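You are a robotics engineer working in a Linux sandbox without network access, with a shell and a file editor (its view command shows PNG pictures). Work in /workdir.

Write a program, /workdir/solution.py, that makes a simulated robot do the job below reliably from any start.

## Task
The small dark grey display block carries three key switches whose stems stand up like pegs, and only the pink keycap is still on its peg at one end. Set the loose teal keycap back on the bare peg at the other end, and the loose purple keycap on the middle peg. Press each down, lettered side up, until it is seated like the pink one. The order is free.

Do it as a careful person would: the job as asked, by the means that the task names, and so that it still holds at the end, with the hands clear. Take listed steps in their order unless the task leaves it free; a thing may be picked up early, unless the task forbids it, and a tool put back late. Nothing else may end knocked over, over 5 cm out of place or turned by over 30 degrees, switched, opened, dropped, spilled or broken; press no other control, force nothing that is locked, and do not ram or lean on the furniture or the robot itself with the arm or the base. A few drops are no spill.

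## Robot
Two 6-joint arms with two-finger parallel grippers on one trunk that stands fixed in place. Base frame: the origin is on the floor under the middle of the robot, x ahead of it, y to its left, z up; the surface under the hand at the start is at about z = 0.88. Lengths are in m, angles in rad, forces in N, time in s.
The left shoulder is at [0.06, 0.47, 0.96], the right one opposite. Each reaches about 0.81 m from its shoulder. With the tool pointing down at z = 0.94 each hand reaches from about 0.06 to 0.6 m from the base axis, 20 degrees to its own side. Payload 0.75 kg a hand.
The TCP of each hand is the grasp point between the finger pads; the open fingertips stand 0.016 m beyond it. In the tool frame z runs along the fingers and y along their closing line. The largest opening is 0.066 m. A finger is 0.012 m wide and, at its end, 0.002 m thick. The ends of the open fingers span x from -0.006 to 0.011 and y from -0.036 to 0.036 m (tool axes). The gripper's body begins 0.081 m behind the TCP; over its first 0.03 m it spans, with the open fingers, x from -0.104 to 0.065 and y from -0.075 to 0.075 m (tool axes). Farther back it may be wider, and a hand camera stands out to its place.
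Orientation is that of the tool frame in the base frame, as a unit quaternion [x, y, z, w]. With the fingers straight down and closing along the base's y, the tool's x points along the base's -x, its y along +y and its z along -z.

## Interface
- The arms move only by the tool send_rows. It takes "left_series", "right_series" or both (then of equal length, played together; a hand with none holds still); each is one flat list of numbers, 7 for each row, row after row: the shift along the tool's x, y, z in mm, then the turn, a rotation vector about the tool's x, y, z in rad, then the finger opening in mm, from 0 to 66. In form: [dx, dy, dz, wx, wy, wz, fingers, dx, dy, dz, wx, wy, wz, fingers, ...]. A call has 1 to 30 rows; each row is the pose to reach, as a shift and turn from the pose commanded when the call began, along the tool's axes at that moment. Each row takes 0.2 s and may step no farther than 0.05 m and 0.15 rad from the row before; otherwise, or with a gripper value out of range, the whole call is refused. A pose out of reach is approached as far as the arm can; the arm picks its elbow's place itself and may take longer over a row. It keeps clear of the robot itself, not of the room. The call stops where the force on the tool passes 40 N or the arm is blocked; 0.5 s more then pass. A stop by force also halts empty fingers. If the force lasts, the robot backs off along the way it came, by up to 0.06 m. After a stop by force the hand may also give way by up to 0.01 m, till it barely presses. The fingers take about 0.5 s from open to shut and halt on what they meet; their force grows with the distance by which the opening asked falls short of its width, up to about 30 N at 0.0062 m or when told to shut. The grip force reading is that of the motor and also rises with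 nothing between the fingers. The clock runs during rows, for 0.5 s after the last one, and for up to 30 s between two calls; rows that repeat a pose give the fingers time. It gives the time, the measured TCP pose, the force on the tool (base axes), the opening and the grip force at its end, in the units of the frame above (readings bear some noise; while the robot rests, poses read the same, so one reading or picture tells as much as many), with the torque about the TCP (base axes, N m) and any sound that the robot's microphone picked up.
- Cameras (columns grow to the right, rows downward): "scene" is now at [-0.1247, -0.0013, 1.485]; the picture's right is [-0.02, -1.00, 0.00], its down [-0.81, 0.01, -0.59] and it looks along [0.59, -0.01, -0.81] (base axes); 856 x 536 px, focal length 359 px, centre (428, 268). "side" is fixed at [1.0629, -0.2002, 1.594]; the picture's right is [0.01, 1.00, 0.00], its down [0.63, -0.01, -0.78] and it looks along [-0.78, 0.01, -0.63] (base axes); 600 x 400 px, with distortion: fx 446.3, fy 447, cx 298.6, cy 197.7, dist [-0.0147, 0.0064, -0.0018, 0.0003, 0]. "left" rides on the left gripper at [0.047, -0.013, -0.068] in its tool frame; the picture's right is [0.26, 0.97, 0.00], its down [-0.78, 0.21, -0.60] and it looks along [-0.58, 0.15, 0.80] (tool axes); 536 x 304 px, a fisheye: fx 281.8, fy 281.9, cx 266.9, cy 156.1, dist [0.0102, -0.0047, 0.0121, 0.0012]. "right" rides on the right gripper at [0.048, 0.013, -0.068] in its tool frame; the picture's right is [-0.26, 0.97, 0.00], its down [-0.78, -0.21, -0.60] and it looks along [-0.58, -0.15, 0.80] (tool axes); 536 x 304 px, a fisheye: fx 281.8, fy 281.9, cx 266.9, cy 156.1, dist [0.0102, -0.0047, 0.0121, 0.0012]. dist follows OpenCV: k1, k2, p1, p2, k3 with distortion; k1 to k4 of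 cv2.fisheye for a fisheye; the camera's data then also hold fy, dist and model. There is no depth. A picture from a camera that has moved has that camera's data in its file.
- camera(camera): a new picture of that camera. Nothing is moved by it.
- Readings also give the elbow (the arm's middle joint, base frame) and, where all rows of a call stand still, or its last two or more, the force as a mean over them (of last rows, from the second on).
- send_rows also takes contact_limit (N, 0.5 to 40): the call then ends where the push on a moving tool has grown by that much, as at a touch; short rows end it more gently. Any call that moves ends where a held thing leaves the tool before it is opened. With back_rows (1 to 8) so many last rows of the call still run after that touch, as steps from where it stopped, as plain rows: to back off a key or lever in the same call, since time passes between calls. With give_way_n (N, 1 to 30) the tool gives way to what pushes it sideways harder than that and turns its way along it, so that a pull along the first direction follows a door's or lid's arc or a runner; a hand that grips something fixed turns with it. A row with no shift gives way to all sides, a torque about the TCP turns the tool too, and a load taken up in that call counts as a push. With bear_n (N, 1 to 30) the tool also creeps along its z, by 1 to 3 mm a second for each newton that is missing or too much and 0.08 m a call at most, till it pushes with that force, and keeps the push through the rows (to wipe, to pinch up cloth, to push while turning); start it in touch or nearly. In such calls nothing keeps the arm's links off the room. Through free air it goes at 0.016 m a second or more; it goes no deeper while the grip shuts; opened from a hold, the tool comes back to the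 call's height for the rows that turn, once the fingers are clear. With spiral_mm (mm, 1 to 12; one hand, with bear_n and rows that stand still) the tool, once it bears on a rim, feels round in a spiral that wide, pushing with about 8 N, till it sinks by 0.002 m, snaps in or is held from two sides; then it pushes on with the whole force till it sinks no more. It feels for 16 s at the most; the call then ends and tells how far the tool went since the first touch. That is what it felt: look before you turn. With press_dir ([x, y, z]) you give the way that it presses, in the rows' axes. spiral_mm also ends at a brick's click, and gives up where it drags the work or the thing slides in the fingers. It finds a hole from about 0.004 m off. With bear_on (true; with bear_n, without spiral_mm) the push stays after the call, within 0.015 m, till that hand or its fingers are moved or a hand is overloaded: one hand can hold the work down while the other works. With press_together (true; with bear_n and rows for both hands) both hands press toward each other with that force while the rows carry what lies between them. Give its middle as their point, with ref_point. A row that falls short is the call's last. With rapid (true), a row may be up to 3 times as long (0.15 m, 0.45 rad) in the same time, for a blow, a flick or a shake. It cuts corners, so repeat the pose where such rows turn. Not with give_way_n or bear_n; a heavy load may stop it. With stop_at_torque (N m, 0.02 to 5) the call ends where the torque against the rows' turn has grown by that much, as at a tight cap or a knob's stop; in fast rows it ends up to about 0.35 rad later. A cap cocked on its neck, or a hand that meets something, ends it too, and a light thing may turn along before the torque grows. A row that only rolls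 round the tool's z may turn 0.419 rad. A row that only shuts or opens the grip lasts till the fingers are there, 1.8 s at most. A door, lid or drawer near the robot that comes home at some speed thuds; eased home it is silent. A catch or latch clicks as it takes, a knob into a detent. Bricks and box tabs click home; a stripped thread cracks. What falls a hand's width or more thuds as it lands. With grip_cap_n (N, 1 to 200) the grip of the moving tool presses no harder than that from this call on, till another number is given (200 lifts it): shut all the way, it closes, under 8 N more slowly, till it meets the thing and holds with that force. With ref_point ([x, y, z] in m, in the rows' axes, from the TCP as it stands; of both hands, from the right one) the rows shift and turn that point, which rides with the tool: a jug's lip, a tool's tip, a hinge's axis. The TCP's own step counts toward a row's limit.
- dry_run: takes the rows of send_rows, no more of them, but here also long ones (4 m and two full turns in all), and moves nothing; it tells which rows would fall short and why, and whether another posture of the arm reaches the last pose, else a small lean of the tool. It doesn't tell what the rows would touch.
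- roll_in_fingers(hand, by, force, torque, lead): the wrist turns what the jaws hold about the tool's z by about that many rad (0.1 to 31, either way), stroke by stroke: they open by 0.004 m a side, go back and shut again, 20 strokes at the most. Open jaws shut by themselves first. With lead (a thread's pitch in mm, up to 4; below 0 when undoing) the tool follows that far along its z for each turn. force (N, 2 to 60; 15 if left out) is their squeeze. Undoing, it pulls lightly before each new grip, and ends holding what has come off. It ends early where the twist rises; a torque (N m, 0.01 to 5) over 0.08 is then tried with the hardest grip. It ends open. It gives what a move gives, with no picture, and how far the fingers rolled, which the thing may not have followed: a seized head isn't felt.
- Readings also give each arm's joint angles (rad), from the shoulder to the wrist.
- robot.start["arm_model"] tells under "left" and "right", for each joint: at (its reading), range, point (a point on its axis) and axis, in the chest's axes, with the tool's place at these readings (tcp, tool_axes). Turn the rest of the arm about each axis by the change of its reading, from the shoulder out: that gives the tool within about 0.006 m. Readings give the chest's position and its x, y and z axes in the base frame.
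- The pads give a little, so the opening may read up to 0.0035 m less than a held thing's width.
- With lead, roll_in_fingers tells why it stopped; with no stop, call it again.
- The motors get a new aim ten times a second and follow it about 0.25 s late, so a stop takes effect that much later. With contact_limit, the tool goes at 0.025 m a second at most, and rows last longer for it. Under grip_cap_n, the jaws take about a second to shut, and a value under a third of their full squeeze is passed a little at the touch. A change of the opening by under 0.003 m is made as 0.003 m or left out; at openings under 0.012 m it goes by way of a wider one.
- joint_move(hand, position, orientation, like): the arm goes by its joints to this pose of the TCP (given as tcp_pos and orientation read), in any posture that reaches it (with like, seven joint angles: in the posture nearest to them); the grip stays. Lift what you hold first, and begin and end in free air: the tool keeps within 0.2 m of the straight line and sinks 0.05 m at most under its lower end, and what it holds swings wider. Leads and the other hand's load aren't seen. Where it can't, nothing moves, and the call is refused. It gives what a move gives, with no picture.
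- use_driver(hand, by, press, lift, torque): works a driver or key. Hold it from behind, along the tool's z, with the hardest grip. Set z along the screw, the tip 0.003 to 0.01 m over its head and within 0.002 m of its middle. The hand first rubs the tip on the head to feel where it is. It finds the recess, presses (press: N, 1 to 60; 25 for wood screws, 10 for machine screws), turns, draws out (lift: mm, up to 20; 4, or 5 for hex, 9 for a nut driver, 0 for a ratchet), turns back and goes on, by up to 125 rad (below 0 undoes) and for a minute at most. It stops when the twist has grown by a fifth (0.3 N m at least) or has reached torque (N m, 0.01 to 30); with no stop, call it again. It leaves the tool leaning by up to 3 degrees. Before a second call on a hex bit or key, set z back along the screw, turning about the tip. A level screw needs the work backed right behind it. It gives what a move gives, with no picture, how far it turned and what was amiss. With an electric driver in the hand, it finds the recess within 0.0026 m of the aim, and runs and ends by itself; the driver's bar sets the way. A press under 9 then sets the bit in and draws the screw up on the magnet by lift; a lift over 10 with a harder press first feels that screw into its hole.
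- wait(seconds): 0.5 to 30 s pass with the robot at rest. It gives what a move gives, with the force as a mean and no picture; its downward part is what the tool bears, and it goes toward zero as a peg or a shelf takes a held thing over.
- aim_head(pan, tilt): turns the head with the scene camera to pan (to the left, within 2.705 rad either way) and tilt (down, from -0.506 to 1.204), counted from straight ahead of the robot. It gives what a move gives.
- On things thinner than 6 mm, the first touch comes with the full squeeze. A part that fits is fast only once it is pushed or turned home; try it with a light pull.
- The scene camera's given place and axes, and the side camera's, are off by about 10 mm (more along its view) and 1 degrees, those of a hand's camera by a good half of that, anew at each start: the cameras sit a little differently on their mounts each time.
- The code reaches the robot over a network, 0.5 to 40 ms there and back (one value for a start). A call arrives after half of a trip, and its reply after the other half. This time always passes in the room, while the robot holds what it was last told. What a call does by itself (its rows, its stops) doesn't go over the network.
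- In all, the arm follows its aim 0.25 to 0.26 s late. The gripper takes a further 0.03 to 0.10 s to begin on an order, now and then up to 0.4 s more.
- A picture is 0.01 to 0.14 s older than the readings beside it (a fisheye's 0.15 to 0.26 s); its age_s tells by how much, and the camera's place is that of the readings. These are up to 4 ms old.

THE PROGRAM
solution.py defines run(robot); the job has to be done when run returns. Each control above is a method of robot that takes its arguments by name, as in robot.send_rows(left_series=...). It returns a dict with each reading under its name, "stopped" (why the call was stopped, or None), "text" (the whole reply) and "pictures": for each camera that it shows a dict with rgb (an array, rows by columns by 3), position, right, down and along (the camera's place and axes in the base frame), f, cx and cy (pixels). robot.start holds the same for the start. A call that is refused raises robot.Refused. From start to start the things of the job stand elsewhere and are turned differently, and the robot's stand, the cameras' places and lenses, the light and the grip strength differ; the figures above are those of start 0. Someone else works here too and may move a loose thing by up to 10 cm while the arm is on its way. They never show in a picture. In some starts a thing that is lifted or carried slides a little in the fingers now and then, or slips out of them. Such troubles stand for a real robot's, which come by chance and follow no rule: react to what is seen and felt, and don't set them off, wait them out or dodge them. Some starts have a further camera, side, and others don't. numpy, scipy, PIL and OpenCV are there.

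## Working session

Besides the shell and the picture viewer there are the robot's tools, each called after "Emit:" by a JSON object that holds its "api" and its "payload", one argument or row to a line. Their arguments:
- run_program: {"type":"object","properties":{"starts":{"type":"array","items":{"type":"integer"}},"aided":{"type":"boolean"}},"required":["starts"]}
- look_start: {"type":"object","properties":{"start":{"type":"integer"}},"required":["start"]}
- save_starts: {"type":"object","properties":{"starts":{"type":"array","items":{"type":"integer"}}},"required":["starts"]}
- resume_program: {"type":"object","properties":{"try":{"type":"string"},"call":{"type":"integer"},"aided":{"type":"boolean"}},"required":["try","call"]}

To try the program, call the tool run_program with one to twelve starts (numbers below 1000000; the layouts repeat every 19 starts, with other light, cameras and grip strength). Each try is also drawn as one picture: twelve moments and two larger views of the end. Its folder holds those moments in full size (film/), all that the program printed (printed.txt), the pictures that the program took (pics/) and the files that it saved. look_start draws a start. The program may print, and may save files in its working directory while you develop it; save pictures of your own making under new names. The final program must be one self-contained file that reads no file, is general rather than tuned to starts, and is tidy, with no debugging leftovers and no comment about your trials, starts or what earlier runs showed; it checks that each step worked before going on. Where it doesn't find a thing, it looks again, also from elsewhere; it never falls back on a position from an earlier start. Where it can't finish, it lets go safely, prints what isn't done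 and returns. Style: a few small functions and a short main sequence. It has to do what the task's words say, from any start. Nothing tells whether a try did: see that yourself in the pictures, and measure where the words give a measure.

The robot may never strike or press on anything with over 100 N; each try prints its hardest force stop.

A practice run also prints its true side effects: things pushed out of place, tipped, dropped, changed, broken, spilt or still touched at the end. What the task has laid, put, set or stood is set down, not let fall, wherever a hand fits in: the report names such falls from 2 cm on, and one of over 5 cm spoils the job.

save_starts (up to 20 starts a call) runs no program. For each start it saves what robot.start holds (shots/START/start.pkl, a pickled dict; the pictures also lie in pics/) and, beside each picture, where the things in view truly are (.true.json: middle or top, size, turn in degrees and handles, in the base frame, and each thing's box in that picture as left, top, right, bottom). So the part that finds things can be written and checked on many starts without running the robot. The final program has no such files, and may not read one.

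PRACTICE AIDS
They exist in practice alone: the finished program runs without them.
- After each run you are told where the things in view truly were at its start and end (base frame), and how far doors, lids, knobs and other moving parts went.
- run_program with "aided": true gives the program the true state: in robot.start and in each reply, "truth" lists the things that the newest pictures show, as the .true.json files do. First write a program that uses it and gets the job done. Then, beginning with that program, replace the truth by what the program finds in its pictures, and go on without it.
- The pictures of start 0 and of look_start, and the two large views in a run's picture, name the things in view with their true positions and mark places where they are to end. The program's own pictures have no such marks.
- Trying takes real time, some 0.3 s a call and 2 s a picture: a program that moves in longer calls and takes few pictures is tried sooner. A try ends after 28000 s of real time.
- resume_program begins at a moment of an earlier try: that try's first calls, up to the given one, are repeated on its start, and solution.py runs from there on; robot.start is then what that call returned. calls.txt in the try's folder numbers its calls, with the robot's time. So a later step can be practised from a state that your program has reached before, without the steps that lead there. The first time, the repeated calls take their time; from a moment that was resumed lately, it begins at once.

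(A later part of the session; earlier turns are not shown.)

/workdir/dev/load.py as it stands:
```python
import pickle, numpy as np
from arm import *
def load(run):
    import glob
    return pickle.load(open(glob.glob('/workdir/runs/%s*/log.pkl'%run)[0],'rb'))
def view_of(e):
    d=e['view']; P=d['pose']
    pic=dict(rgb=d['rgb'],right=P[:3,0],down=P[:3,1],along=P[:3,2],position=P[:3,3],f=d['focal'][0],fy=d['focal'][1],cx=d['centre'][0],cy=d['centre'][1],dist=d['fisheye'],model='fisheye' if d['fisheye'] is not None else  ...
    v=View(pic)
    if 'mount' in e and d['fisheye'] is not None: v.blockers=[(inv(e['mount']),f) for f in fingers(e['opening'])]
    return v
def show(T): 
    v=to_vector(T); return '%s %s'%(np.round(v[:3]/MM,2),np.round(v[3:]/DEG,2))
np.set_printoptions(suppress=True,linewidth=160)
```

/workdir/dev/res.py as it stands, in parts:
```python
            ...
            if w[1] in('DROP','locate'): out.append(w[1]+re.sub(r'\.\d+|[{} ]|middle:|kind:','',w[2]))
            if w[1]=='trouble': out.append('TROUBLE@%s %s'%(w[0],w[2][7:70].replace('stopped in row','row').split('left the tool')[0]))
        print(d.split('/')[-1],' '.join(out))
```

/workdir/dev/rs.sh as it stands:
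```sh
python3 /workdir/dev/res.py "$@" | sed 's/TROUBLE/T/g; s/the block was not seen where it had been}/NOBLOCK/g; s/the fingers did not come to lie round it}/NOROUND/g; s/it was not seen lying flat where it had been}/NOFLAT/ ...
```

Emit:
{"api": "run_program", "payload": {
  "starts": [57,76,95,114,43,44,45,46,47,48,49,53]
}}

```text
start 57: the program ran to its end; ended at 952 s after 623 calls; force stops 0; side effects: cap holder/cap tipped; cap holder/cap on the floor; picture: runs/034_start57/film.png
truly, at the start (base frame, m): keycap display block middle [0.481, 0.041, 0.893], turned -86.0 degrees; keycap middle [0.43, -0.02, 0.884], turned -90.0 degrees; keycap middle [0.483, 0.009, 0.911], turned -86.0 degrees; keycap middle [0.45, 0.2, 0.884], turned -90.0 degrees; red test key middle [0.6, -0.336, 0.915], slid to -0.0 (shut 0.0, open 0.004)
truly, at the end (base frame, m): keycap display block middle [0.482, 0.04, 0.893], turned -86.0 degrees; yellow test key middle [0.6, -0.36, 0.915], slid to -0.0 (shut 0.0, open 0.004); green test key middle [0.6, -0.384, 0.915], slid to -0.0 (shut 0.0, open 0.004); red test key middle [0.6, -0.336, 0.915], slid to -0.0 (shut 0.0, open 0.004); blue test key middle [0.6, -0.408, 0.915], slid to -0.0 (shut 0.0, open 0.004); key tester middle [0.63, -0.38, 0.894], turned -90.0 degrees; red-stem key switch middle [0.597, -0.515, 0.892], turned -66.0 degrees; key tester switch middle [0.648, -0.424, 0.908], turned to 9.0 degrees (shut 9.0, open -9.0); brown-stem key switch middle [0.597, -0.547, 0.892], turned -96.0 degrees; red-stem key switch middle [0.635, -0.512, 0.892], turned -91.0 degrees; keycap middle [0.482, 0.04, 0.911], turned -86.0 degrees; switch tray middle [0.615, -0.55, 0.889], turned -88.0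 degrees; blue-stem key switch middle [0.596, -0.59, 0.892], turned -71.0 degrees; brown-stem key switch middle [0.634, -0.55, 0.892], turned -66.0 degrees; keycap middle [0.485, 0.008, 0.911], turned -86.0 degrees; blue-stem key switch middle [0.635, -0.587, 0.892], turned -69.0 degrees
truly, parts that move: red test key slides from 0 (shut) to 4 (open) mm: -0 at the start, -0 to -0 on the way, -0 at the end; yellow test key slides from 0 (shut) to 4 (open) mm: -0 at the start, -0 to -0 on the way, -0 at the end; key tester switch turns from 9 (shut) to -9 (open) degrees: 9 at the start, 9 to 9 on the way, 9 at the end; green test key slides from 0 (shut) to 4 (open) mm: -0 at the start, -0 to -0 on the way, -0 at the end; blue test key slides from 0 (shut) to 4 (open) mm: -0 at the start, -0 to -0 on the way, -0 at the end
Not done: the teal cap; it was not found.

start 76: the program ran to its end; ended at 364 s after 221 calls; force stops 0; side effects: none; picture: runs/034_start76/film.png
truly, at the start (base frame, m): keycap display block middle [0.481, 0.041, 0.893], turned -86.0 degrees; keycap middle [0.45, 0.2, 0.884], turned -90.0 degrees; keycap middle [0.43, -0.02, 0.884], turned -90.0 degrees; keycap middle [0.483, 0.009, 0.911], turned -86.0 degrees; divider strip middle [0.7, 0.243, 0.881], turned -91.0 degrees
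truly, at the end (base frame, m): keycap display block middle [0.482, 0.04, 0.893], turned -86.0 degrees; yellow test key middle [0.6, -0.36, 0.915], slid to -0.0 (shut 0.0, open 0.004); green test key middle [0.6, -0.384, 0.915], slid to -0.0 (shut 0.0, open 0.004); red test key middle [0.6, -0.336, 0.915], slid to -0.0 (shut 0.0, open 0.004); blue test key middle [0.6, -0.408, 0.915], slid to -0.0 (shut 0.0, open 0.004); key tester middle [0.63, -0.38, 0.894], turned -90.0 degrees; red-stem key switch middle [0.597, -0.515, 0.892], turned -66.0 degrees; key tester switch middle [0.648, -0.424, 0.908], turned to 9.0 degrees (shut 9.0, open -9.0); keycap middle [0.479, 0.072, 0.911], turned -86.0 degrees; brown-stem key switch middle [0.597, -0.548, 0.892], turned -96.0 degrees; red-stem key switch middle [0.635, -0.512, 0.892], turned -91.0 degrees; switch tray middle [0.615, -0.55, 0.889], turned -88.0 degrees; keycap middle [0.482, 0.04, 0.911], turned -86.0 degrees; blue-stem key switch middle [0.596, -0.59, 0.892], turned -71.0 degrees; brown-stem key switch middle [0.634, -0.55, 0.892], turned -66.0 degrees; blue-stem key switch middle [0.635, -0.587, 0.892], turned -69.0 degrees
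truly, parts that move: red test key slides from 0 (shut) to 4 (open) mm: -0 at the start, -0 to -0 on the way, -0 at the end; yellow test key slides from 0 (shut) to 4 (open) mm: -0 at the start, -0 to -0 on the way, -0 at the end; green test key slides from 0 (shut) to 4 (open) mm: -0 at the start, -0 to -0 on the way, -0 at the end; blue test key slides from 0 (shut) to 4 (open) mm: -0 at the start, -0 to -0 on the way, -0 at the end; key tester switch turns from 9 (shut) to -9 (open) degrees: 9 at the start, 9 to 9 on the way, 9 at the end

start 95: the program ran to its end; ended at 226 s after 142 calls; force stops 0; side effects: none; picture: runs/034_start95/film.png
truly, at the start (base frame, m): keycap display block middle [0.481, 0.041, 0.893], turned -86.0 degrees; keycap middle [0.43, -0.02, 0.884], turned -90.0 degrees; keycap middle [0.45, 0.2, 0.884], turned -90.0 degrees; keycap middle [0.483, 0.009, 0.911], turned -86.0 degrees; red test key middle [0.6, -0.336, 0.915], slid to -0.0 (shut 0.0, open 0.004)
truly, at the end (base frame, m): keycap display block middle [0.481, 0.041, 0.893], turned -86.0 degrees; yellow test key middle [0.6, -0.36, 0.915], slid to -0.0 (shut 0.0, open 0.004); green test key middle [0.6, -0.384, 0.915], slid to -0.0 (shut 0.0, open 0.004); red test key middle [0.6, -0.336, 0.915], slid to -0.0 (shut 0.0, open 0.004); blue test key middle [0.6, -0.408, 0.915], slid to -0.0 (shut 0.0, open 0.004); key tester middle [0.63, -0.38, 0.894], turned -90.0 degrees; red-stem key switch middle [0.597, -0.515, 0.892], turned -66.0 degrees; key tester switch middle [0.648, -0.424, 0.908], turned to 9.0 degrees (shut 9.0, open -9.0); keycap middle [0.479, 0.073, 0.911], turned -85.0 degrees; brown-stem key switch middle [0.597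, -0.548, 0.892], turned -96.0 degrees; red-stem key switch middle [0.635, -0.512, 0.892], turned -91.0 degrees; switch tray middle [0.615, -0.55, 0.889], turned -88.0 degrees; keycap middle [0.481, 0.041, 0.911], turned -87.0 degrees; blue-stem key switch middle [0.596, -0.59, 0.892], turned -71.0 degrees; brown-stem key switch middle [0.634, -0.55, 0.892], turned -66.0 degrees; keycap middle [0.483, 0.009, 0.911], turned -86.0 degrees
truly, parts that move: red test key slides from 0 (shut) to 4 (open) mm: -0 at the start, -0 to -0 on the way, -0 at the end; yellow test key slides from 0 (shut) to 4 (open) mm: -0 at the start, -0 to -0 on the way, -0 at the end; blue test key slides from 0 (shut) to 4 (open) mm: -0 at the start, -0 to -0 on the way, -0 at the end; key tester switch turns from 9 (shut) to -9 (open) degrees: 9 at the start, 9 to 9 on the way, 9 at the end; green test key slides from 0 (shut) to 4 (open) mm: -0 at the start, -0 to -0 on the way, -0 at the end

start 114: the program ran to its end; ended at 216 s after 130 calls; force stops 0; side effects: none; picture: runs/034_start114/film.png
truly, at the start (base frame, m): keycap display block middle [0.481, 0.041, 0.893], turned -86.0 degrees; keycap middle [0.43, -0.02, 0.884], turned -90.0 degrees; keycap middle [0.483, 0.009, 0.911], turned -86.0 degrees; keycap middle [0.45, 0.2, 0.884], turned -90.0 degrees; red test key middle [0.6, -0.336, 0.915], slid to -0.0 (shut 0.0, open 0.004); yellow test key middle [0.6, -0.36, 0.915], slid to -0.0 (shut 0.0, open 0.004)
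truly, at the end (base frame, m): keycap display block middle [0.481, 0.041, 0.893], turned -87.0 degrees; yellow test key middle [0.6, -0.36, 0.915], slid to -0.0 (shut 0.0, open 0.004); green test key middle [0.6, -0.384, 0.915], slid to -0.0 (shut 0.0, open 0.004); red test key middle [0.6, -0.336, 0.915], slid to -0.0 (shut 0.0, open 0.004); blue test key middle [0.6, -0.408, 0.915], slid to -0.0 (shut 0.0, open 0.004); key tester middle [0.63, -0.38, 0.894], turned -90.0 degrees; red-stem key switch middle [0.597, -0.515, 0.892], turned -66.0 degrees; key tester switch middle [0.648, -0.424, 0.908], turned to 9.0 degrees (shut 9.0, open -9.0); keycap middle [0.48, 0.073, 0.911], turned -86.0 degrees; brown-stem key switch middle [0.597, -0.548, 0.892], turned -96.0 degrees; red-stem key switch middle [0.635, -0.512, 0.892], turned -91.0 degrees; switch tray middle [0.615, -0.55, 0.889], turned -88.0 degrees; keycap middle [0.481, 0.041, 0.911], turned -86.0 degrees; blue-stem key switch middle [0.596, -0.59, 0.892], turned -71.0 degrees; brown-stem key switch middle [0.634, -0.55, 0.892], turned -66.0 degrees; keycap middle [0.483, 0.009, 0.911], turned -87.0 degrees
truly, parts that move: red test key slides from 0 (shut) to 4 (open) mm: -0 at the start, -0 to -0 on the way, -0 at the end; yellow test key slides from 0 (shut) to 4 (open) mm: -0 at the start, -0 to -0 on the way, -0 at the end; green test key slides from 0 (shut) to 4 (open) mm: -0 at the start, -0 to -0 on the way, -0 at the end; blue test key slides from 0 (shut) to 4 (open) mm: -0 at the start, -0 to -0 on the way, -0 at the end; key tester switch turns from 9 (shut) to -9 (open) degrees: 9 at the start, 9 to 9 on the way, 9 at the end

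start 43: the program ran to its end; ended at 157 s after 103 calls; force stops 0; side effects: none; picture: runs/034_start43/film.png
truly, at the start (base frame, m): keycap display block middle [0.295, 0.033, 0.893], turned -64.0 degrees; keycap middle [0.38, -0.12, 0.884], turned -90.0 degrees; keycap middle [0.309, 0.004, 0.911], turned -64.0 degrees; keycap middle [0.4, 0.1, 0.884], turned -90.0 degrees; red test key middle [0.55, -0.436, 0.915], slid to -0.0 (shut 0.0, open 0.004); yellow test key middle [0.55, -0.46, 0.915], slid to -0.0 (shut 0.0, open 0.004); divider strip middle [0.65, 0.143, 0.881], turned -91.0 degrees; short base plate middle [0.707, -0.186, 0.881], turned -91.0 degrees; green test key middle [0.55, -0.484, 0.915], slid to -0.0 (shut 0.0, open 0.004); number-pad switch plate middle [0.7, -0.006, 0.881], turned -89.0 degrees; five-light frame plate middle [0.664, 0.34, 0.882], turned -91.0 degrees; blue test key middle [0.55, -0.508, 0.915], slid to -0.0 (shut 0.0, open 0.004); key tester middle [0.58, -0.48, 0.894], turned -90.0 degrees
truly, at the end (base frame, m): keycap display block middle [0.295, 0.034, 0.893], turned -64.0 degrees; red test key middle [0.55, -0.436, 0.915], slid to -0.0 (shut 0.0, open 0.004); yellow test key middle [0.55, -0.46, 0.915], slid to -0.0 (shut 0.0, open 0.004); green test key middle [0.55, -0.484, 0.915], slid to -0.0 (shut 0.0, open 0.004); blue test key middle [0.55, -0.508, 0.915], slid to -0.0 (shut 0.0, open 0.004); aluminium offcut middle [0.502, 0.565, 0.881], turned -26.0 degrees; key tester middle [0.58, -0.48, 0.894], turned -90.0 degrees; keycap middle [0.281, 0.062, 0.911], turned -64.0 degrees; key tester switch middle [0.598, -0.524, 0.908], turned to 9.0 degrees (shut 9.0, open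 -9.0); keycap middle [0.295, 0.034, 0.911], turned -64.0 degrees; five-light frame plate middle [0.664, 0.34, 0.882], turned -91.0 degrees; keycap middle [0.309, 0.005, 0.911], turned -64.0 degrees; brown-stem key switch middle [0.547, -0.648, 0.892], turned -96.0 degrees; switch tray middle [0.565, -0.65, 0.889], turned -88.0 degrees; finished parts tray middle [0.57, 0.65, 0.89], turned -87.0 degrees; divider strip middle [0.65, 0.143, 0.881], turned -91.0 degrees
truly, parts that move: red test key slides from 0 (shut) to 4 (open) mm: -0 at the start, -0 to -0 on the way, -0 at the end; yellow test key slides from 0 (shut) to 4 (open) mm: -0 at the start, -0 to -0 on the way, -0 at the end; green test key slides from 0 (shut) to 4 (open) mm: -0 at the start, -0 to -0 on the way, -0 at the end; blue test key slides from 0 (shut) to 4 (open) mm: -0 at the start, -0 to -0 on the way, -0 at the end; key tester switch turns from 9 (shut) to -9 (open) degrees: 9 at the start, 9 to 9 on the way, 9 at the end

start 44: the program ran to its end; ended at 866 s after 598 calls; force stops 0; side effects: none; picture: runs/034_start44/film.png
truly, at the start (base frame, m): keycap display block middle [0.274, 0.002, 0.893], turned -33.0 degrees; keycap middle [0.301, -0.016, 0.911], turned -33.0 degrees; keycap middle [0.38, -0.07, 0.884], turned -90.0 degrees; keycap middle [0.4, 0.15, 0.884], turned -90.0 degrees; red test key middle [0.55, -0.386, 0.915], slid to -0.0 (shut 0.0, open 0.004); yellow test key middle [0.55, -0.41, 0.915], slid to -0.0 (shut 0.0, open 0.004)
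truly, at the end (base frame, m): keycap display block middle [0.273, 0.002, 0.893], turned -33.0 degrees; red test key middle [0.55, -0.386, 0.915], slid to -0.0 (shut 0.0, open 0.004); yellow test key middle [0.55, -0.41, 0.915], slid to -0.0 (shut 0.0, open 0.004); green test key middle [0.55, -0.434, 0.915], slid to -0.0 (shut 0.0, open 0.004); blue test key middle [0.55, -0.458, 0.915], slid to -0.0 (shut 0.0, open 0.004); key tester middle [0.58, -0.43, 0.894], turned -90.0 degrees; key tester switch middle [0.598, -0.474, 0.908], turned to 9.0 degrees (shut 9.0, open -9.0); red-stem key switch middle [0.547, -0.565, 0.892], turned -66.0 degrees; aluminium offcut middle [0.502, 0.615, 0.881], turned -26.0 degrees; five-light frame plate middle [0.664, 0.391, 0.882], turned -91.0 degrees; brown-stem key switch middle [0.547, -0.597, 0.892], turned -96.0 degrees; red-stem key switch middle [0.585, -0.562, 0.892], turned -91.0 degrees; keycap middle [0.3, -0.016, 0.911], turned -33.0 degrees; switch tray middle [0.565, -0.6, 0.889], turned -88.0 degrees; keycap middle [0.247, 0.02, 0.911], turned -34.0 degrees; brown-stem key switch middle [0.584, -0.6, 0.892], turned -66.0 degrees
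truly, parts that move: red test key slides from 0 (shut) to 4 (open) mm: -0 at the start, -0 to -0 on the way, -0 at the end; yellow test key slides from 0 (shut) to 4 (open) mm: -0 at the start, -0 to -0 on the way, -0 at the end; green test key slides from 0 (shut) to 4 (open) mm: -0 at the start, -0 to -0 on the way, -0 at the end; blue test key slides from 0 (shut) to 4 (open) mm: -0 at the start, -0 to -0 on the way, -0 at the end; key tester switch turns from 9 (shut) to -9 (open) degrees: 9 at the start, 9 to 9 on the way, 9 at the end

start 45: the program ran to its end; ended at 175 s after 104 calls; force stops 0; side effects: none; picture: runs/034_start45/film.png
truly, at the start (base frame, m): keycap display block middle [0.274, 0.13, 0.893], turned 83.0 degrees; keycap middle [0.278, 0.162, 0.911], turned 83.0 degrees; keycap middle [0.4, 0.2, 0.884], turned -90.0 degrees; keycap middle [0.38, -0.02, 0.884], turned -90.0 degrees; divider strip middle [0.65, 0.243, 0.881], turned -91.0 degrees; five-light frame plate middle [0.664, 0.44, 0.882], turned -91.0 degrees; number-pad switch plate middle [0.7, 0.094, 0.881], turned -89.0 degrees
truly, at the end (base frame, m): keycap display block middle [0.274, 0.133, 0.893], turned 83.0 degrees; keycap middle [0.278, 0.164, 0.911], turned 83.0 degrees; yellow test key middle [0.55, -0.36, 0.915], slid to -0.0 (shut 0.0, open 0.004); green test key middle [0.55, -0.384, 0.915], slid to -0.0 (shut 0.0, open 0.004); red test key middle [0.55, -0.336, 0.915], slid to -0.0 (shut 0.0, open 0.004); blue test key middle [0.55, -0.408, 0.915], slid to -0.0 (shut 0.0, open 0.004); keycap middle [0.274, 0.133, 0.911], turned 83.0 degrees; key tester middle [0.58, -0.38, 0.894], turned -90.0 degrees; keycap middle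 [0.271, 0.101, 0.911], turned 83.0 degrees; key tester switch middle [0.598, -0.424, 0.908], turned to 9.0 degrees (shut 9.0, open -9.0); red-stem key switch middle [0.547, -0.515, 0.892], turned -66.0 degrees; brown-stem key switch middle [0.547, -0.548, 0.892], turned -96.0 degrees; red-stem key switch middle [0.585, -0.512, 0.892], turned -91.0 degrees; switch tray middle [0.565, -0.55, 0.889], turned -88.0 degrees; blue-stem key switch middle [0.546, -0.59, 0.892], turned -71.0 degrees; brown-stem key switch middle [0.584, -0.55, 0.892], turned -66.0 degrees
truly, parts that move: yellow test key slides from 0 (shut) to 4 (open) mm: -0 at the start, -0 to -0 on the way, -0 at the end; green test key slides from 0 (shut) to 4 (open) mm: -0 at the start, -0 to -0 on the way, -0 at the end; blue test key slides from 0 (shut) to 4 (open) mm: -0 at the start, -0 to -0 on the way, -0 at the end; key tester switch turns from 9 (shut) to -9 (open) degrees: 9 at the start, 9 to 9 on the way, 9 at the end; red test key slides from 0 (shut) to 4 (open) mm: -0 at the start, -0 to -0 on the way, -0 at the end

start 46: the program ran to its end; ended at 879 s after 559 calls; force stops 0; side effects: none; picture: runs/034_start46/film.png
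truly, at the start (base frame, m): keycap display block middle [0.281, 0.079, 0.893], turned 106.0 degrees; keycap middle [0.38, -0.07, 0.884], turned -90.0 degrees; keycap middle [0.4, 0.15, 0.884], turned -90.0 degrees; keycap middle [0.272, 0.11, 0.911], turned 106.0 degrees; divider strip middle [0.65, 0.193, 0.881], turned -91.0 degrees; five-light frame plate middle [0.664, 0.391, 0.882], turned -91.0 degrees; aluminium offcut middle [0.502, 0.615, 0.881], turned -26.0 degrees
truly, at the end (base frame, m): keycap display block middle [0.28, 0.077, 0.893], turned 106.0 degrees; red test key middle [0.55, -0.386, 0.915], slid to -0.0 (shut 0.0, open 0.004); yellow test key middle [0.55, -0.41, 0.915], slid to -0.0 (shut 0.0, open 0.004); green test key middle [0.55, -0.434, 0.915], slid to -0.0 (shut 0.0, open 0.004); blue test key middle [0.55, -0.458, 0.915], slid to -0.0 (shut 0.0, open 0.004); keycap middle [0.271, 0.108, 0.911], turned 106.0 degrees; key tester middle [0.58, -0.43, 0.894], turned -90.0 degrees; key tester switch middle [0.598, -0.474, 0.908], turned to 9.0 degrees (shut 9.0, open -9.0); keycap middle [0.28, 0.077, 0.911], turned 106.0 degrees; red-stem key switch middle [0.547, -0.565, 0.892], turned -66.0 degrees; aluminium offcut middle [0.502, 0.615, 0.881], turned -26.0 degrees; keycap middle [0.289, 0.047, 0.911], turned 107.0 degrees; five-light frame plate middle [0.664, 0.391, 0.882], turned -91.0 degrees; red-stem key switch middle [0.585, -0.562, 0.892], turned -91.0 degrees; switch tray middle [0.565, -0.6, 0.889], turned -88.0 degrees; divider strip middle [0.65, 0.193, 0.881], turned -91.0 degrees
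truly, parts that move: yellow test key slides from 0 (shut) to 4 (open) mm: -0 at the start, -0 to -0 on the way, -0 at the end; green test key slides from 0 (shut) to 4 (open) mm: -0 at the start, -0 to -0 on the way, -0 at the end; blue test key slides from 0 (shut) to 4 (open) mm: -0 at the start, -0 to -0 on the way, -0 at the end; key tester switch turns from 9 (shut) to -9 (open) degrees: 9 at the start, 9 to 9 on the way, 9 at the end; red test key slides from 0 (shut) to 4 (open) mm: -0 at the start, -0 to -0 on the way, -0 at the end

start 47: the program ran to its end; ended at 195 s after 119 calls; force stops 0; side effects: none; picture: runs/034_start47/film.png
truly, at the start (base frame, m): keycap display block middle [0.431, 0.024, 0.893], turned -54.0 degrees; keycap middle [0.4, 0.1, 0.884], turned -90.0 degrees; keycap middle [0.38, -0.12, 0.884], turned -90.0 degrees; keycap middle [0.45, -0.002, 0.911], turned -54.0 degrees; divider strip middle [0.65, 0.143, 0.881], turned -91.0 degrees; five-light frame plate middle [0.664, 0.34, 0.882], turned -91.0 degrees; number-pad switch plate middle [0.7, -0.006, 0.881], turned -89.0 degrees
truly, at the end (base frame, m): keycap display block middle [0.431, 0.025, 0.893], turned -54.0 degrees; red test key middle [0.55, -0.436, 0.915], slid to -0.0 (shut 0.0, open 0.004); yellow test key middle [0.55, -0.46, 0.915], slid to -0.0 (shut 0.0, open 0.004); green test key middle [0.55, -0.484, 0.915], slid to -0.0 (shut 0.0, open 0.004); blue test key middle [0.55, -0.508, 0.915], slid to -0.0 (shut 0.0, open 0.004); aluminium offcut middle [0.502, 0.565, 0.881], turned -26.0 degrees; key tester middle [0.58, -0.48, 0.894], turned -90.0 degrees; key tester switch middle [0.598, -0.524, 0.908], turned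 to 9.0 degrees (shut 9.0, open -9.0); keycap middle [0.412, 0.051, 0.911], turned -54.0 degrees; five-light frame plate middle [0.664, 0.34, 0.882], turned -91.0 degrees; keycap middle [0.431, 0.025, 0.911], turned -54.0 degrees; brown-stem key switch middle [0.547, -0.648, 0.892], turned -96.0 degrees; keycap middle [0.45, -0.001, 0.911], turned -54.0 degrees; finished parts tray middle [0.57, 0.65, 0.89], turned -87.0 degrees; switch tray middle [0.565, -0.65, 0.889], turned -88.0 degrees; divider strip middle [0.65, 0.143, 0.881], turned -91.0 degrees
truly, parts that move: red test key slides from 0 (shut) to 4 (open) mm: -0 at the start, -0 to -0 on the way, -0 at the end; green test key slides from 0 (shut) to 4 (open) mm: -0 at the start, -0 to -0 on the way, -0 at the end; blue test key slides from 0 (shut) to 4 (open) mm: -0 at the start, -0 to -0 on the way, -0 at the end; key tester switch turns from 9 (shut) to -9 (open) degrees: 9 at the start, 9 to 9 on the way, 9 at the end; yellow test key slides from 0 (shut) to 4 (open) mm: -0 at the start, -0 to -0 on the way, -0 at the end

start 48: the program ran to its end; ended at 197 s after 136 calls; force stops 0; side effects: none; picture: runs/034_start48/film.png
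truly, at the start (base frame, m): keycap display block middle [0.256, 0.084, 0.893], turned -78.0 degrees; keycap middle [0.262, 0.053, 0.911], turned -78.0 degrees; keycap middle [0.38, -0.02, 0.884], turned -90.0 degrees; keycap middle [0.4, 0.2, 0.884], turned -90.0 degrees; red test key middle [0.55, -0.336, 0.915], slid to -0.0 (shut 0.0, open 0.004); yellow test key middle [0.55, -0.36, 0.915], slid to -0.0 (shut 0.0, open 0.004)
truly, at the end (base frame, m): keycap display block middle [0.257, 0.085, 0.893], turned -79.0 degrees; yellow test key middle [0.55, -0.36, 0.915], slid to -0.0 (shut 0.0, open 0.004); red test key middle [0.55, -0.336, 0.915], slid to -0.0 (shut 0.0, open 0.004); green test key middle [0.55, -0.384, 0.915], slid to -0.0 (shut 0.0, open 0.004); blue test key middle [0.55, -0.408, 0.915], slid to -0.0 (shut 0.0, open 0.004); keycap middle [0.251, 0.116, 0.911], turned -79.0 degrees; key tester middle [0.58, -0.38, 0.894], turned -90.0 degrees; key tester switch middle [0.598, -0.424, 0.908], turned to 9.0 degrees (shut 9.0, open -9.0); red-stem key switch middle [0.547, -0.515, 0.892], turned -66.0 degrees; keycap middle [0.257, 0.085, 0.911], turned -79.0 degrees; brown-stem key switch middle [0.547, -0.547, 0.892], turned -96.0 degrees; red-stem key switch middle [0.585, -0.512, 0.892], turned -91.0 degrees; keycap middle [0.263, 0.053, 0.911], turned -79.0 degrees; switch tray middle [0.565, -0.55, 0.889], turned -88.0 degrees; blue-stem key switch middle [0.546, -0.59, 0.892], turned -71.0 degrees; brown-stem key switch middle [0.584, -0.55, 0.892], turned -66.0 degrees
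truly, parts that move: red test key slides from 0 (shut) to 4 (open) mm: -0 at the start, -0 to -0 on the way, -0 at the end; yellow test key slides from 0 (shut) to 4 (open) mm: -0 at the start, -0 to -0 on the way, -0 at the end; green test key slides from 0 (shut) to 4 (open) mm: -0 at the start, -0 to -0 on the way, -0 at the end; key tester switch turns from 9 (shut) to -9 (open) degrees: 9 at the start, 9 to 9 on the way, 9 at the end; blue test key slides from 0 (shut) to 4 (open) mm: -0 at the start, -0 to -0 on the way, -0 at the end

start 49: the program ran to its end; ended at 160 s after 111 calls; force stops 0; side effects: none; picture: runs/034_start49/film.png
truly, at the start (base frame, m): keycap display block middle [0.299, 0.012, 0.893], turned -21.0 degrees; keycap middle [0.329, 0.001, 0.911], turned -21.0 degrees; keycap middle [0.38, -0.02, 0.884], turned -90.0 degrees; keycap middle [0.4, 0.2, 0.884], turned -90.0 degrees; divider strip middle [0.65, 0.243, 0.881], turned -91.0 degrees; five-light frame plate middle [0.664, 0.441, 0.882], turned -91.0 degrees; number-pad switch plate middle [0.7, 0.094, 0.881], turned -89.0 degrees; red test key middle [0.55, -0.336, 0.915], slid to -0.0 (shut 0.0, open 0.004); aluminium offcut middle [0.502, 0.665, 0.881], turned -26.0 degrees
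truly, at the end (base frame, m): keycap display block middle [0.299, 0.012, 0.893], turned -21.0 degrees; yellow test key middle [0.55, -0.36, 0.915], slid to -0.0 (shut 0.0, open 0.004); green test key middle [0.55, -0.384, 0.915], slid to -0.0 (shut 0.0, open 0.004); red test key middle [0.55, -0.336, 0.915], slid to -0.0 (shut 0.0, open 0.004); blue test key middle [0.55, -0.408, 0.915], slid to -0.0 (shut 0.0, open 0.004); key tester middle [0.58, -0.38, 0.894], turned -90.0 degrees; key tester switch middle [0.598, -0.424, 0.908], turned to 9.0 degrees (shut 9.0, open -9.0); red-stem key switch middle [0.547, -0.515, 0.892], turned -66.0 degrees; brown-stem key switch middle [0.547, -0.547, 0.892], turned -96.0 degrees; red-stem key switch middle [0.585, -0.512, 0.892], turned -91.0 degrees; switch tray middle [0.565, -0.55, 0.889], turned -88.0 degrees; blue-stem key switch middle [0.546, -0.59, 0.892], turned -71.0 degrees; brown-stem key switch middle [0.584, -0.55, 0.892], turned -66.0 degrees; keycap middle [0.269, 0.024, 0.911], turned -21.0 degrees; five-light frame plate middle [0.664, 0.441, 0.882], turned -91.0 degrees; keycap middle [0.299, 0.012, 0.911], turned -22.0 degrees
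truly, parts that move: red test key slides from 0 (shut) to 4 (open) mm: -0 at the start, -0 to -0 on the way, -0 at the end; yellow test key slides from 0 (shut) to 4 (open) mm: -0 at the start, -0 to -0 on the way, -0 at the end; green test key slides from 0 (shut) to 4 (open) mm: -0 at the start, -0 to -0 on the way, -0 at the end; blue test key slides from 0 (shut) to 4 (open) mm: -0 at the start, -0 to -0 on the way, -0 at the end; key tester switch turns from 9 (shut) to -9 (open) degrees: 9 at the start, 9 to 9 on the way, 9 at the end

start 53: the program ran to its end; ended at 765 s after 458 calls; force stops 0; side effects: none; picture: runs/034_start53/film.png
truly, at the start (base frame, m): keycap display block middle [0.438, 0.04, 0.893], turned 176.0 degrees; keycap middle [0.38, -0.12, 0.884], turned -90.0 degrees; aluminium offcut middle [0.498, 0.762, 0.881], turned -12.0 degrees; aluminium offcut middle [0.519, 0.738, 0.881], turned -64.0 degrees; aluminium offcut middle [0.502, 0.565, 0.881], turned -26.0 degrees; vice jaw middle [0.24, 0.9, 0.95], slid to 0.0 (shut 0.0, open 0.08); aluminium offcut middle [0.557, 0.753, 0.881], turned -36.0 degrees; finished parts tray middle [0.57, 0.65, 0.89], turned -87.0 degrees; steel case foot middle [0.565, 0.805, 0.887], turned -84.0 degrees; aluminium offcut middle [0.595, 0.742, 0.881], turned -20.0 degrees; keycap middle [0.406, 0.042, 0.911], turned 176.0 degrees; vice screw bar middle [0.165, 0.9, 0.926], turned to 0.0 degrees (shut 0.0, open 200.0); dowel pin middle [0.55, 0.88, 0.899], slid to 0.0 (shut 0.0, open 0.008); black dowel block middle [0.55, 0.88, 0.887], turned -90.0 degrees; red test key middle [0.55, -0.436, 0.915], slid to -0.0 (shut 0.0, open 0.004); yellow test key middle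 [0.55, -0.46, 0.915], slid to -0.0 (shut 0.0, open 0.004)
truly, at the end (base frame, m): keycap display block middle [0.445, 0.046, 0.893], turned 173.0 degrees; red test key middle [0.55, -0.436, 0.915], slid to -0.0 (shut 0.0, open 0.004); yellow test key middle [0.55, -0.46, 0.915], slid to -0.0 (shut 0.0, open 0.004); green test key middle [0.55, -0.484, 0.915], slid to -0.0 (shut 0.0, open 0.004); blue test key middle [0.55, -0.508, 0.915], slid to -0.0 (shut 0.0, open 0.004); aluminium offcut middle [0.502, 0.565, 0.881], turned -26.0 degrees; key tester middle [0.58, -0.48, 0.894], turned -90.0 degrees; key tester switch middle [0.598, -0.524, 0.908], turned to 9.0 degrees (shut 9.0, open -9.0); five-light frame plate middle [0.664, 0.34, 0.882], turned -91.0 degrees; keycap middle [0.413, 0.049, 0.911], turned 173.0 degrees; keycap middle [0.445, 0.046, 0.911], turned 174.0 degrees; keycap middle [0.477, 0.042, 0.911], turned 173.0 degrees; finished parts tray middle [0.57, 0.65, 0.89], turned -87.0 degrees; switch tray middle [0.565, -0.65, 0.889], turned -88.0 degrees; divider strip middle [0.65, 0.143, 0.881], turned -91.0 degrees; blue-stem key switch middle [0.546, -0.69, 0.892], turned -71.0 degrees
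truly, parts that move: vice jaw slides from 0 (shut) to 80 (open) mm: 0 at the start, 0 to 0 on the way, 0 at the end; vice screw bar turns from 0 (shut) to 200 (open) degrees: 0 at the start, 0 to 0 on the way, 0 at the end; dowel pin slides from 0 (shut) to 8 (open) mm: 0 at the start, 0 to 0 on the way, 0 at the end; red test key slides from 0 (shut) to 4 (open) mm: -0 at the start, -0 to -0 on the way, -0 at the end; yellow test key slides from 0 (shut) to 4 (open) mm: -0 at the start, -0 to -0 on the way, -0 at the end; green test key slides from 0 (shut) to 4 (open) mm: -0 at the start, -0 to -0 on the way, -0 at the end; blue test key slides from 0 (shut) to 4 (open) mm: -0 at the start, -0 to -0 on the way, -0 at the end; key tester switch turns from 9 (shut) to -9 (open) degrees: 9 at the start, 9 to 9 on the way, 9 at the end
```

```bash
cd /workdir/dev; python3 res.py 034 | sed 's/TROUBLE/T/g; s/the block was not seen where it had been}/NOBLOCK/g; s/the fingers did not come to lie round it}/NOROUND/g; s/it was not seen lying flat where it had been}/NOFLAT/g; s/(left hand): the held thing/SLIP/g; s/(right hand): the held thing/SLIP/g; s/the fingers did not close on it}/NOCLOSE/g; s/it no longer lay as it had}/MOVED/g; s/snapped/S/g; s/it was not found}/NF/g' | cut -c1-1300
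```

```text
034_start43 | 12:l c0.6 l0 S(p4,a3,F10) chk 0.87 0.74 0.9/3.8 | 80:r c1.4 l8 S(p4,a3,F10) chk 0.81 0.83 2.1/2.2
034_start44 | 12:l c0.9 l0 T@45 row 13 SLIP  | 54:l c0.7 l0 T@85 row 4 SLIP  | 95:l c0.3 l0 S(p4,a4,F10) chk 0.74 0.79 0.4/3.1 | 175:r c0.1 l0 T@222 row 4 SLIP  locate[16,4,20] | 247:l c7.7 l16 relay | 307:r c2.5 l-28 ROLL | 433:r c0.9 l0 T@478 row 23 SLIP  | 493:r c2.1 l36 ROLL T@530 row 7 SLIP  | 542:r c1.0 l0 nosnap(p7,a3,F ) T@642 it did not snap on} | 652:r c1.0 l0 T@703 row 4 SLIP  | 712:r c0.4 l0 S(p4,a3,F10) chk 0.87 0.93 0.9/0.8
034_start45 | 13:l c1.0 l0 S(p3,a3,F10) chk 0.92 0.9 1.0/1.9 | 76:l c4.9 l-12 S(p4,a2,F10) chk 0.94 0.93 1.3/0.5
034_start46 | 13:l c0.7 l0 S(p3,a3,F10) chk 0.78 0.82 0.3/2.7 | 79:r c0.5 l4 relay T@108 row 9 SLIP  | 125:r c2.2 l36 ROLL | 179:l c0.9 l24 ROLL | 222:l c0.7 l0 T@259 row 9 SLIP  | 268:l c0.9 l0 nosnap(p5,a2,F ) T@338 it did not snap on} | 348:l c1.1 l0 T@393 row 6 SLIP  locate[-15,-9,23] | 416:l c4.8 l16 relay | 472:l c1.2 l-20 ROLL T@489 MOVED locate[-12,-48,6] | 521:l c2.0 l-32 ROLL | 593:l c1.3 l-20 ROLL | 638:l c0.8 l0 S(p5,a4,F10) chk 0.83 0.89 0.9/1.1
034_start47 locate[-78,19,3] | 29:l c1.5 l8 S(p4,a2,F10) chk 0.87 0.89 1.2/1.7 | 94:r c6.6 l24 S(p4,a3,F10) chk 0.84 0.88 0.2/0.3
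034_start48 | 12:l c0.4 l0 T@44 row 4 SLIP  | 53:l c0.9 l0 S(p4,a3,F10) chk 0.85 0.91 0.8/1.3 | 121:l c3.5 l16 S(p3,a3,F10) chk 0.86 0.91 0.3/0.7
034_start49 | 12:l c1.0 l0 S(p4,a3,F10) chk 0.89 0.88 0.9/1.2 | 80:r c0.7 l4 S(p5,a2,F10) chk 0.84 0.85 1.6/1.5
034_start53 | 12:l c8.3 l24 S(p3,a4,F10) chk 0.76 0.69 0.3/1.1 | 83:r c0.3 l4 relay T@115 row 18 SLIP  locate[21,41,6] | 141:l c2.6 l16 relay | 202:r c1.2 l-20 ROLL | 255:r c0.5 l4 relay | 302:l c3.3 l16 T@346 row 3 SLIP  locate[13,6,20] | 370:l c14.7 l0 relay | 439:l c4.1 l-12 nosnap(p3,a4,F ) T@510 it did not snap on} | 521:l c4.5 l-16 S(p4,a4,F10) chk 0.77 0.73 0.5/1.4
034_start57 | 12:l c2.8 l12 T@60 "its peg was out of this hands reach"} | 70:l c3.5 l12 T@103 row 5 SLIP  | 118:l c1.6 l-32 ROLL T@152 row 4 SLIP  T@186 NF locate[57,-54,1] | 212:l c11.8 l24 S(p5,a2,F10) chk 0.88 0.9 0.3/1.0 T@301 NF T@332 NF T@363 NF T@394 NF T@425 NF T@456 NF T@487 NF T@518 NF T@549 NF T@580 NF T@611 NF T@642 NF
034_start76 | 13:l c3.0 l16 T@64 "its peg was out of this hands reach"} | 74:l c3.6 l12 S(p4,a2,F10) chk 0.9 0.93 0.5/0.5 locate[57,-55,3] | 146:l c12.1 l-20 T@196 row 5 SLIP  | 207:l c9.4 l28 S(p4,a5,F10) chk 0.88 0.77 1.4/1.4
034_start95 | 12:l c2.9 l16 S(p4,a5,F10) chk 0.91 0.94 0.4/1.4 locate[57,-57,2] | 123:l c11.4 l24 S(p4,a3,F10) chk 0.91 0.98 0.5/1.1
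034_start114 | 12:l c4.1 l16 S(p5,a5,F10) chk 0.9 0.88 0.9/0.8 | 107:l c10.0 l-20 S(p5,a3,F10) chk 0.85 0.78 2.5/4.8
```

View /workdir/runs/034_start44/film.png

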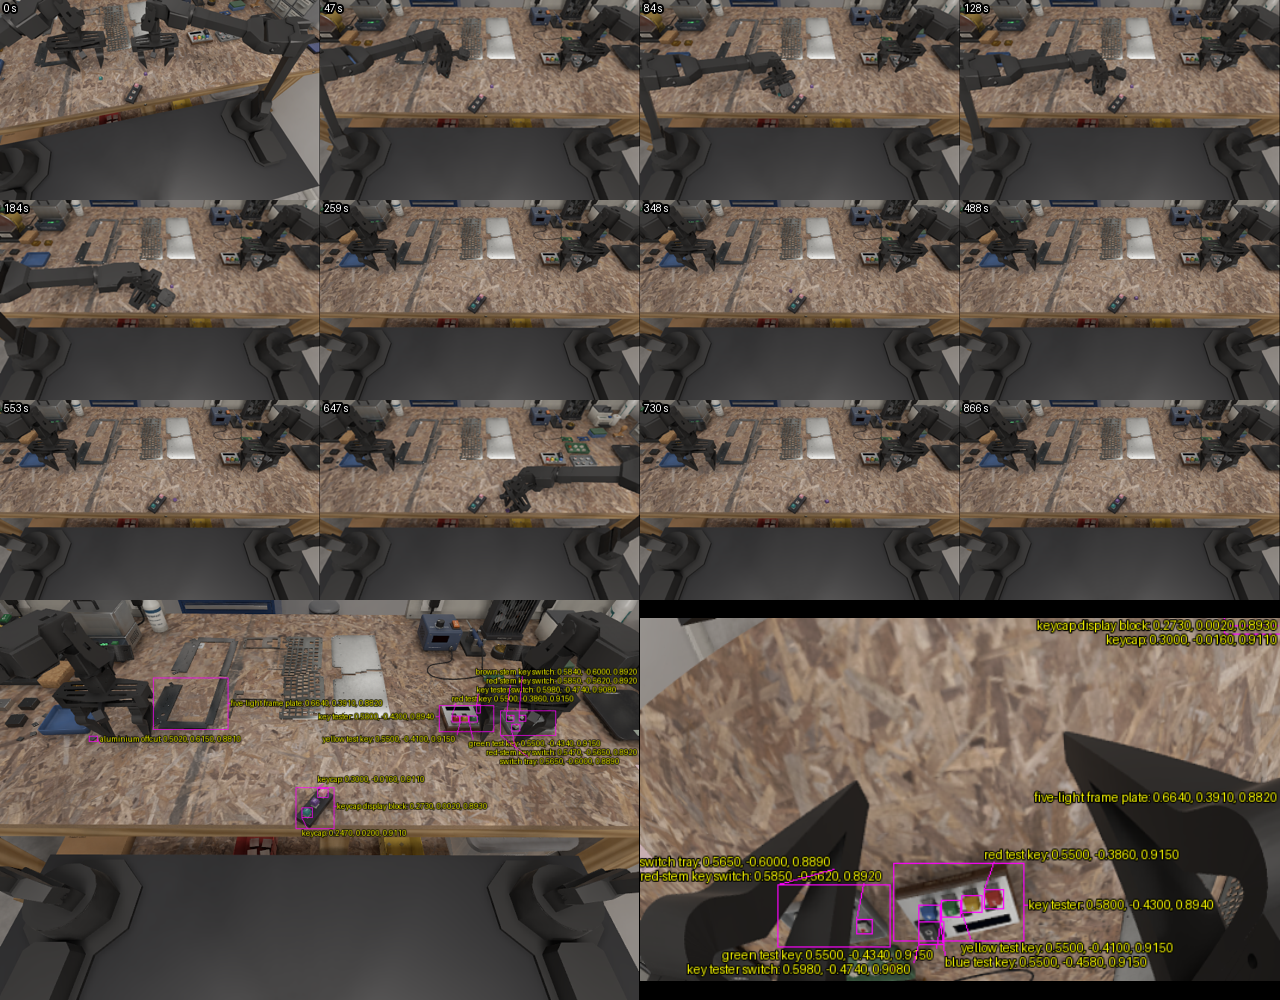

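```bash
cd /workdir/dev; grep -v "^[0-9]* \(look\)" ../runs/034_start57/log.txt | awk '$1>95 && $1<160' | grep -v "send r" | cut -c1-165 | sed 's/stopped in row/row/'; python3 - <<'E'
from load import *
L=load('034_start44'); print([i for i,e in enumerate(L) if 'view' in e][-3:])
L=load('034_start57'); print([i for i,e in enumerate(L) if 'view' in e and 100<i<190])
E
```

```text
96 send l t110.9 p[446.2, 197.9, 892.9] lag[-0.8, -1.5, 3.2] F[-5.7, 3.6, 3.1] op17.0 g3.6  {grip_cap_n: 3}
97 send l t112.0 p[446.3, 197.9, 892.8] lag[-0.7, -1.5, 3.1] F[-6.5, 3.6, 2.6] op17.0 g3.9  {grip_cap_n: 5}
98 send l t113.3 p[446.3, 196.8, 945.8] lag[-0.9, -0.7, -19.3] F[-1.1, 1.1, -9.0] op17.2 g4.4  
99 send l t115.4 p[451.5, 164.2, 944.8] lag[0.0, 0.0, 0.0] F[0.5, -0.9, -0.4] op0.0 g0.0 row 5 (left hand): the held thing left the tool; the commanded po
100 send l t116.1 p[451.7, 164.4, 944.8] lag[-0.4, -0.4, -2.4] F[1.6, -2.2, -0.5] op0.0 g0.0  
101 send l t117.4 p[451.9, 164.6, 944.8] lag[-0.2, -0.2, -2.4] F[1.1, -3.1, 0.1] op28.0 g0.0  
102 send l t118.5 p[450.6, 166.1, 982.4] lag[-1.0, 1.1, -15.8] F[-1.1, 0.1, -8.9] op28.0 g0.1  
103 trouble {what: row 5 (left hand): the held thing left the tool; the commanded pose is now the measured one}
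104 send l t119.5 p[450.0, 166.7, 983.9] lag[-0.6, 0.6, -11.6] F[0.8, -1.2, -7.3] op28.0 g0.0  
105 send l t125.4 p[325.5, 364.0, 1065.5] lag[0.8, 0.1, -1.2] F[12.5, -5.6, 4.6] op28.0 g0.1  
106 send l t126.8 p[325.0, 364.8, 1065.5] lag[0.3, 0.9, -1.2] F[10.1, -5.2, 3.8] op66.0 g0.1  
109 survey {block: [0.46, 0.05, 0.88, -0.0, -0.0, -1.52], caps: {teal: [0.291, 0.223], purple: [0.415, -0.013]}}
110 send l t133.3 p[289.5, 224.3, 953.7] lag[0.1, 3.1, 5.5] F[-7.2, 8.4, -1.8] op66.0 g0.1  
112 cap {T: None, roll: 0, agree: 0.0, v: None}
113 cap {roll: 3.14, agree: 0.98, v: [307.32, 231.07, 877.49, 3.27, 0.43, -44.04]}
114 send l t137.2 p[304.3, 230.5, 952.4] lag[-1.9, 0.5, 3.4] F[-11.2, 9.8, -4.2] op66.0 g0.1  
116 cap {T: None, roll: 0, agree: 0.0, v: None}
117 cap {roll: 3.14, agree: 0.98, v: [305.52, 231.79, 876.8, 1.15, -1.68, 46.17]}
118 plan {side: left, cost: 1.64, lean: -32.0, roll: [180.0, 112.0], yaws: [-43.82, -135.0], to: [310.0, 210.0, 876.65]}
119 send l t142.9 p[305.4, 229.9, 952.9] lag[-0.8, -0.1, 3.9] F[-3.7, 2.4, 0.2] op33.0 g0.0  
120 send l t148.5 p[327.5, 208.9, 944.6] lag[0.3, 0.9, 3.8] F[-14.4, 13.5, -3.0] op33.0 g0.1  
122 cap {roll: 3.14, agree: 0.95, v: [307.73, 232.32, 880.3, 2.48, -0.41, -42.64]}
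123 aside {aside: 8.47, miss: [20.62, -0.03, 51.06, -0.34, -0.22, -0.64]}
124 send l t151.8 p[317.7, 221.3, 909.1] lag[1.4, -1.3, 1.2] F[0.4, 0.0, -0.7] op33.0 g0.1  
125 settle {miss: [2.2, -0.92, 3.0], turn: [-0.17, -0.66, -0.38], bias: [2.87, 11.71, 7.8, 0.42, -5.23, 3.07]}
126 send l t153.5 p[317.5, 223.7, 907.8] lag[1.8, 0.9, 0.8] F[-3.2, 2.5, 0.1] op33.0 g0.1  
127 settle {miss: [2.0, 1.48, 1.7], turn: [-0.1, -0.42, -0.31], bias: [4.19, 13.53, 7.44, 1.76, -4.46, 2.76]}
129 cap {roll: 3.14, agree: 0.97, v: [305.31, 229.34, 880.12, 2.85, 1.06, -43.79]}
130 aside {aside: 3.98, miss: [2.77, 3.93, 12.76, 0.23, -1.19, 0.51]}
131 send l t156.5 p[315.3, 222.0, 902.7] lag[1.3, 0.4, -0.4] F[1.1, -0.5, -0.2] op33.0 g0.1  
132 settle {miss: [0.89, 0.59, -0.04], turn: [-0.26, -0.26, 0.1], bias: [4.27, 14.2, 6.76, 3.21, -3.12, 3.53]}
134 cap {roll: 3.14, agree: 0.93, v: [305.66, 228.5, 880.64, 3.38, -0.45, -44.01]}
135 aside {aside: 2.09, miss: [1.43, 2.06, 7.2, -0.37, -0.03, -0.02]}
136 send l t158.6 p[314.9, 222.4, 901.5] lag[1.7, -0.0, 5.3] F[-3.6, 5.0, 1.5] op33.0 g0.2  
137 send l t159.3 p[314.7, 222.5, 899.2] lag[1.9, -0.3, 6.0] F[-2.8, 3.4, 3.4] op33.0 g0.0  
138 send l t160.0 p[314.1, 223.2, 896.3] lag[1.6, 0.1, 4.9] F[-10.7, 12.0, 0.3] op33.0 g0.1  
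139 send l t160.7 p[314.1, 223.2, 896.3] lag[1.7, 0.1, 5.6] F[-5.6, 6.8, 3.3] op33.1 g0.0  
140 send l t161.4 p[314.2, 223.2, 896.2] lag[1.9, -0.0, 6.2] F[-5.7, 6.1, 3.1] op33.1 g0.4  
141 send l t162.2 p[314.2, 223.2, 896.3] lag[2.0, -0.1, 7.0] F[-11.1, 11.5, 2.3] op33.1 g0.3  
142 send l t162.9 p[314.2, 223.2, 896.2] lag[2.1, -0.2, 7.6] F[-5.5, 5.3, 6.4] op33.1 g0.4  
143 send l t163.6 p[314.2, 223.2, 896.2] lag[2.2, -0.3, 8.3] F[-0.4, 0.5, 8.9] op33.1 g0.5  
144 send l t164.5 p[314.2, 223.2, 896.1] lag[0.7, 0.0, -0.5] F[5.8, -6.4, 0.9] op33.0 g0.1  
145 sunk {miss: 0.6}
147 cap {roll: 3.14, agree: 0.91, v: [305.2, 228.12, 880.57, 3.27, 0.8, -43.68]}
148 aside {aside: 2.68, miss: [-0.6, 2.58, 0.49, -0.23, 0.95, 0.13]}
149 send l t168.1 p[314.9, 223.4, 895.8] lag[1.4, 0.2, -0.8] F[4.9, -6.4, 2.0] op17.6 g3.8  {grip_cap_n: 3}
150 send l t169.2 p[314.9, 223.4, 895.8] lag[1.4, 0.2, -0.8] F[5.5, -6.3, 1.0] op17.6 g4.1  {grip_cap_n: 5}
151 send l t171.5 p[314.7, 223.7, 950.7] lag[0.0, 0.0, 0.0] F[-0.9, 0.5, 0.3] op0.0 g7.7 row 4 (left hand): the held thing left the tool; the commanded po
152 trouble {what: row 4 (left hand): the held thing left the tool; the commanded pose is now the measured one}
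153 send l t172.2 p[314.6, 223.6, 950.6] lag[0.6, -0.1, -0.5] F[2.7, -2.0, 1.8] op0.0 g7.5  
154 send l t173.6 p[314.6, 223.7, 950.5] lag[0.6, 0.0, -0.6] F[3.1, -2.4, 0.9] op28.0 g0.0  
155 send l t174.7 p[314.1, 224.7, 987.1] lag[-0.3, 0.7, -12.1] F[-1.1, 0.4, -8.6] op28.0 g0.0  
156 send l t179.2 p[328.0, 361.0, 1064.2] lag[1.0, -1.3, -2.5] F[12.7, -6.0, 7.4] op28.0 g0.0  
157 send l t180.5 p[327.7, 361.5, 1064.2] lag[0.7, -0.8, -2.5] F[10.2, -4.4, 4.2] op66.0 g0.1  
[752, 758, 769]
[109, 111, 115, 121, 128, 133, 146, 160, 161, 162, 163, 165, 166, 168, 169, 171, 172, 176, 177, 179, 180, 182, 183]
```

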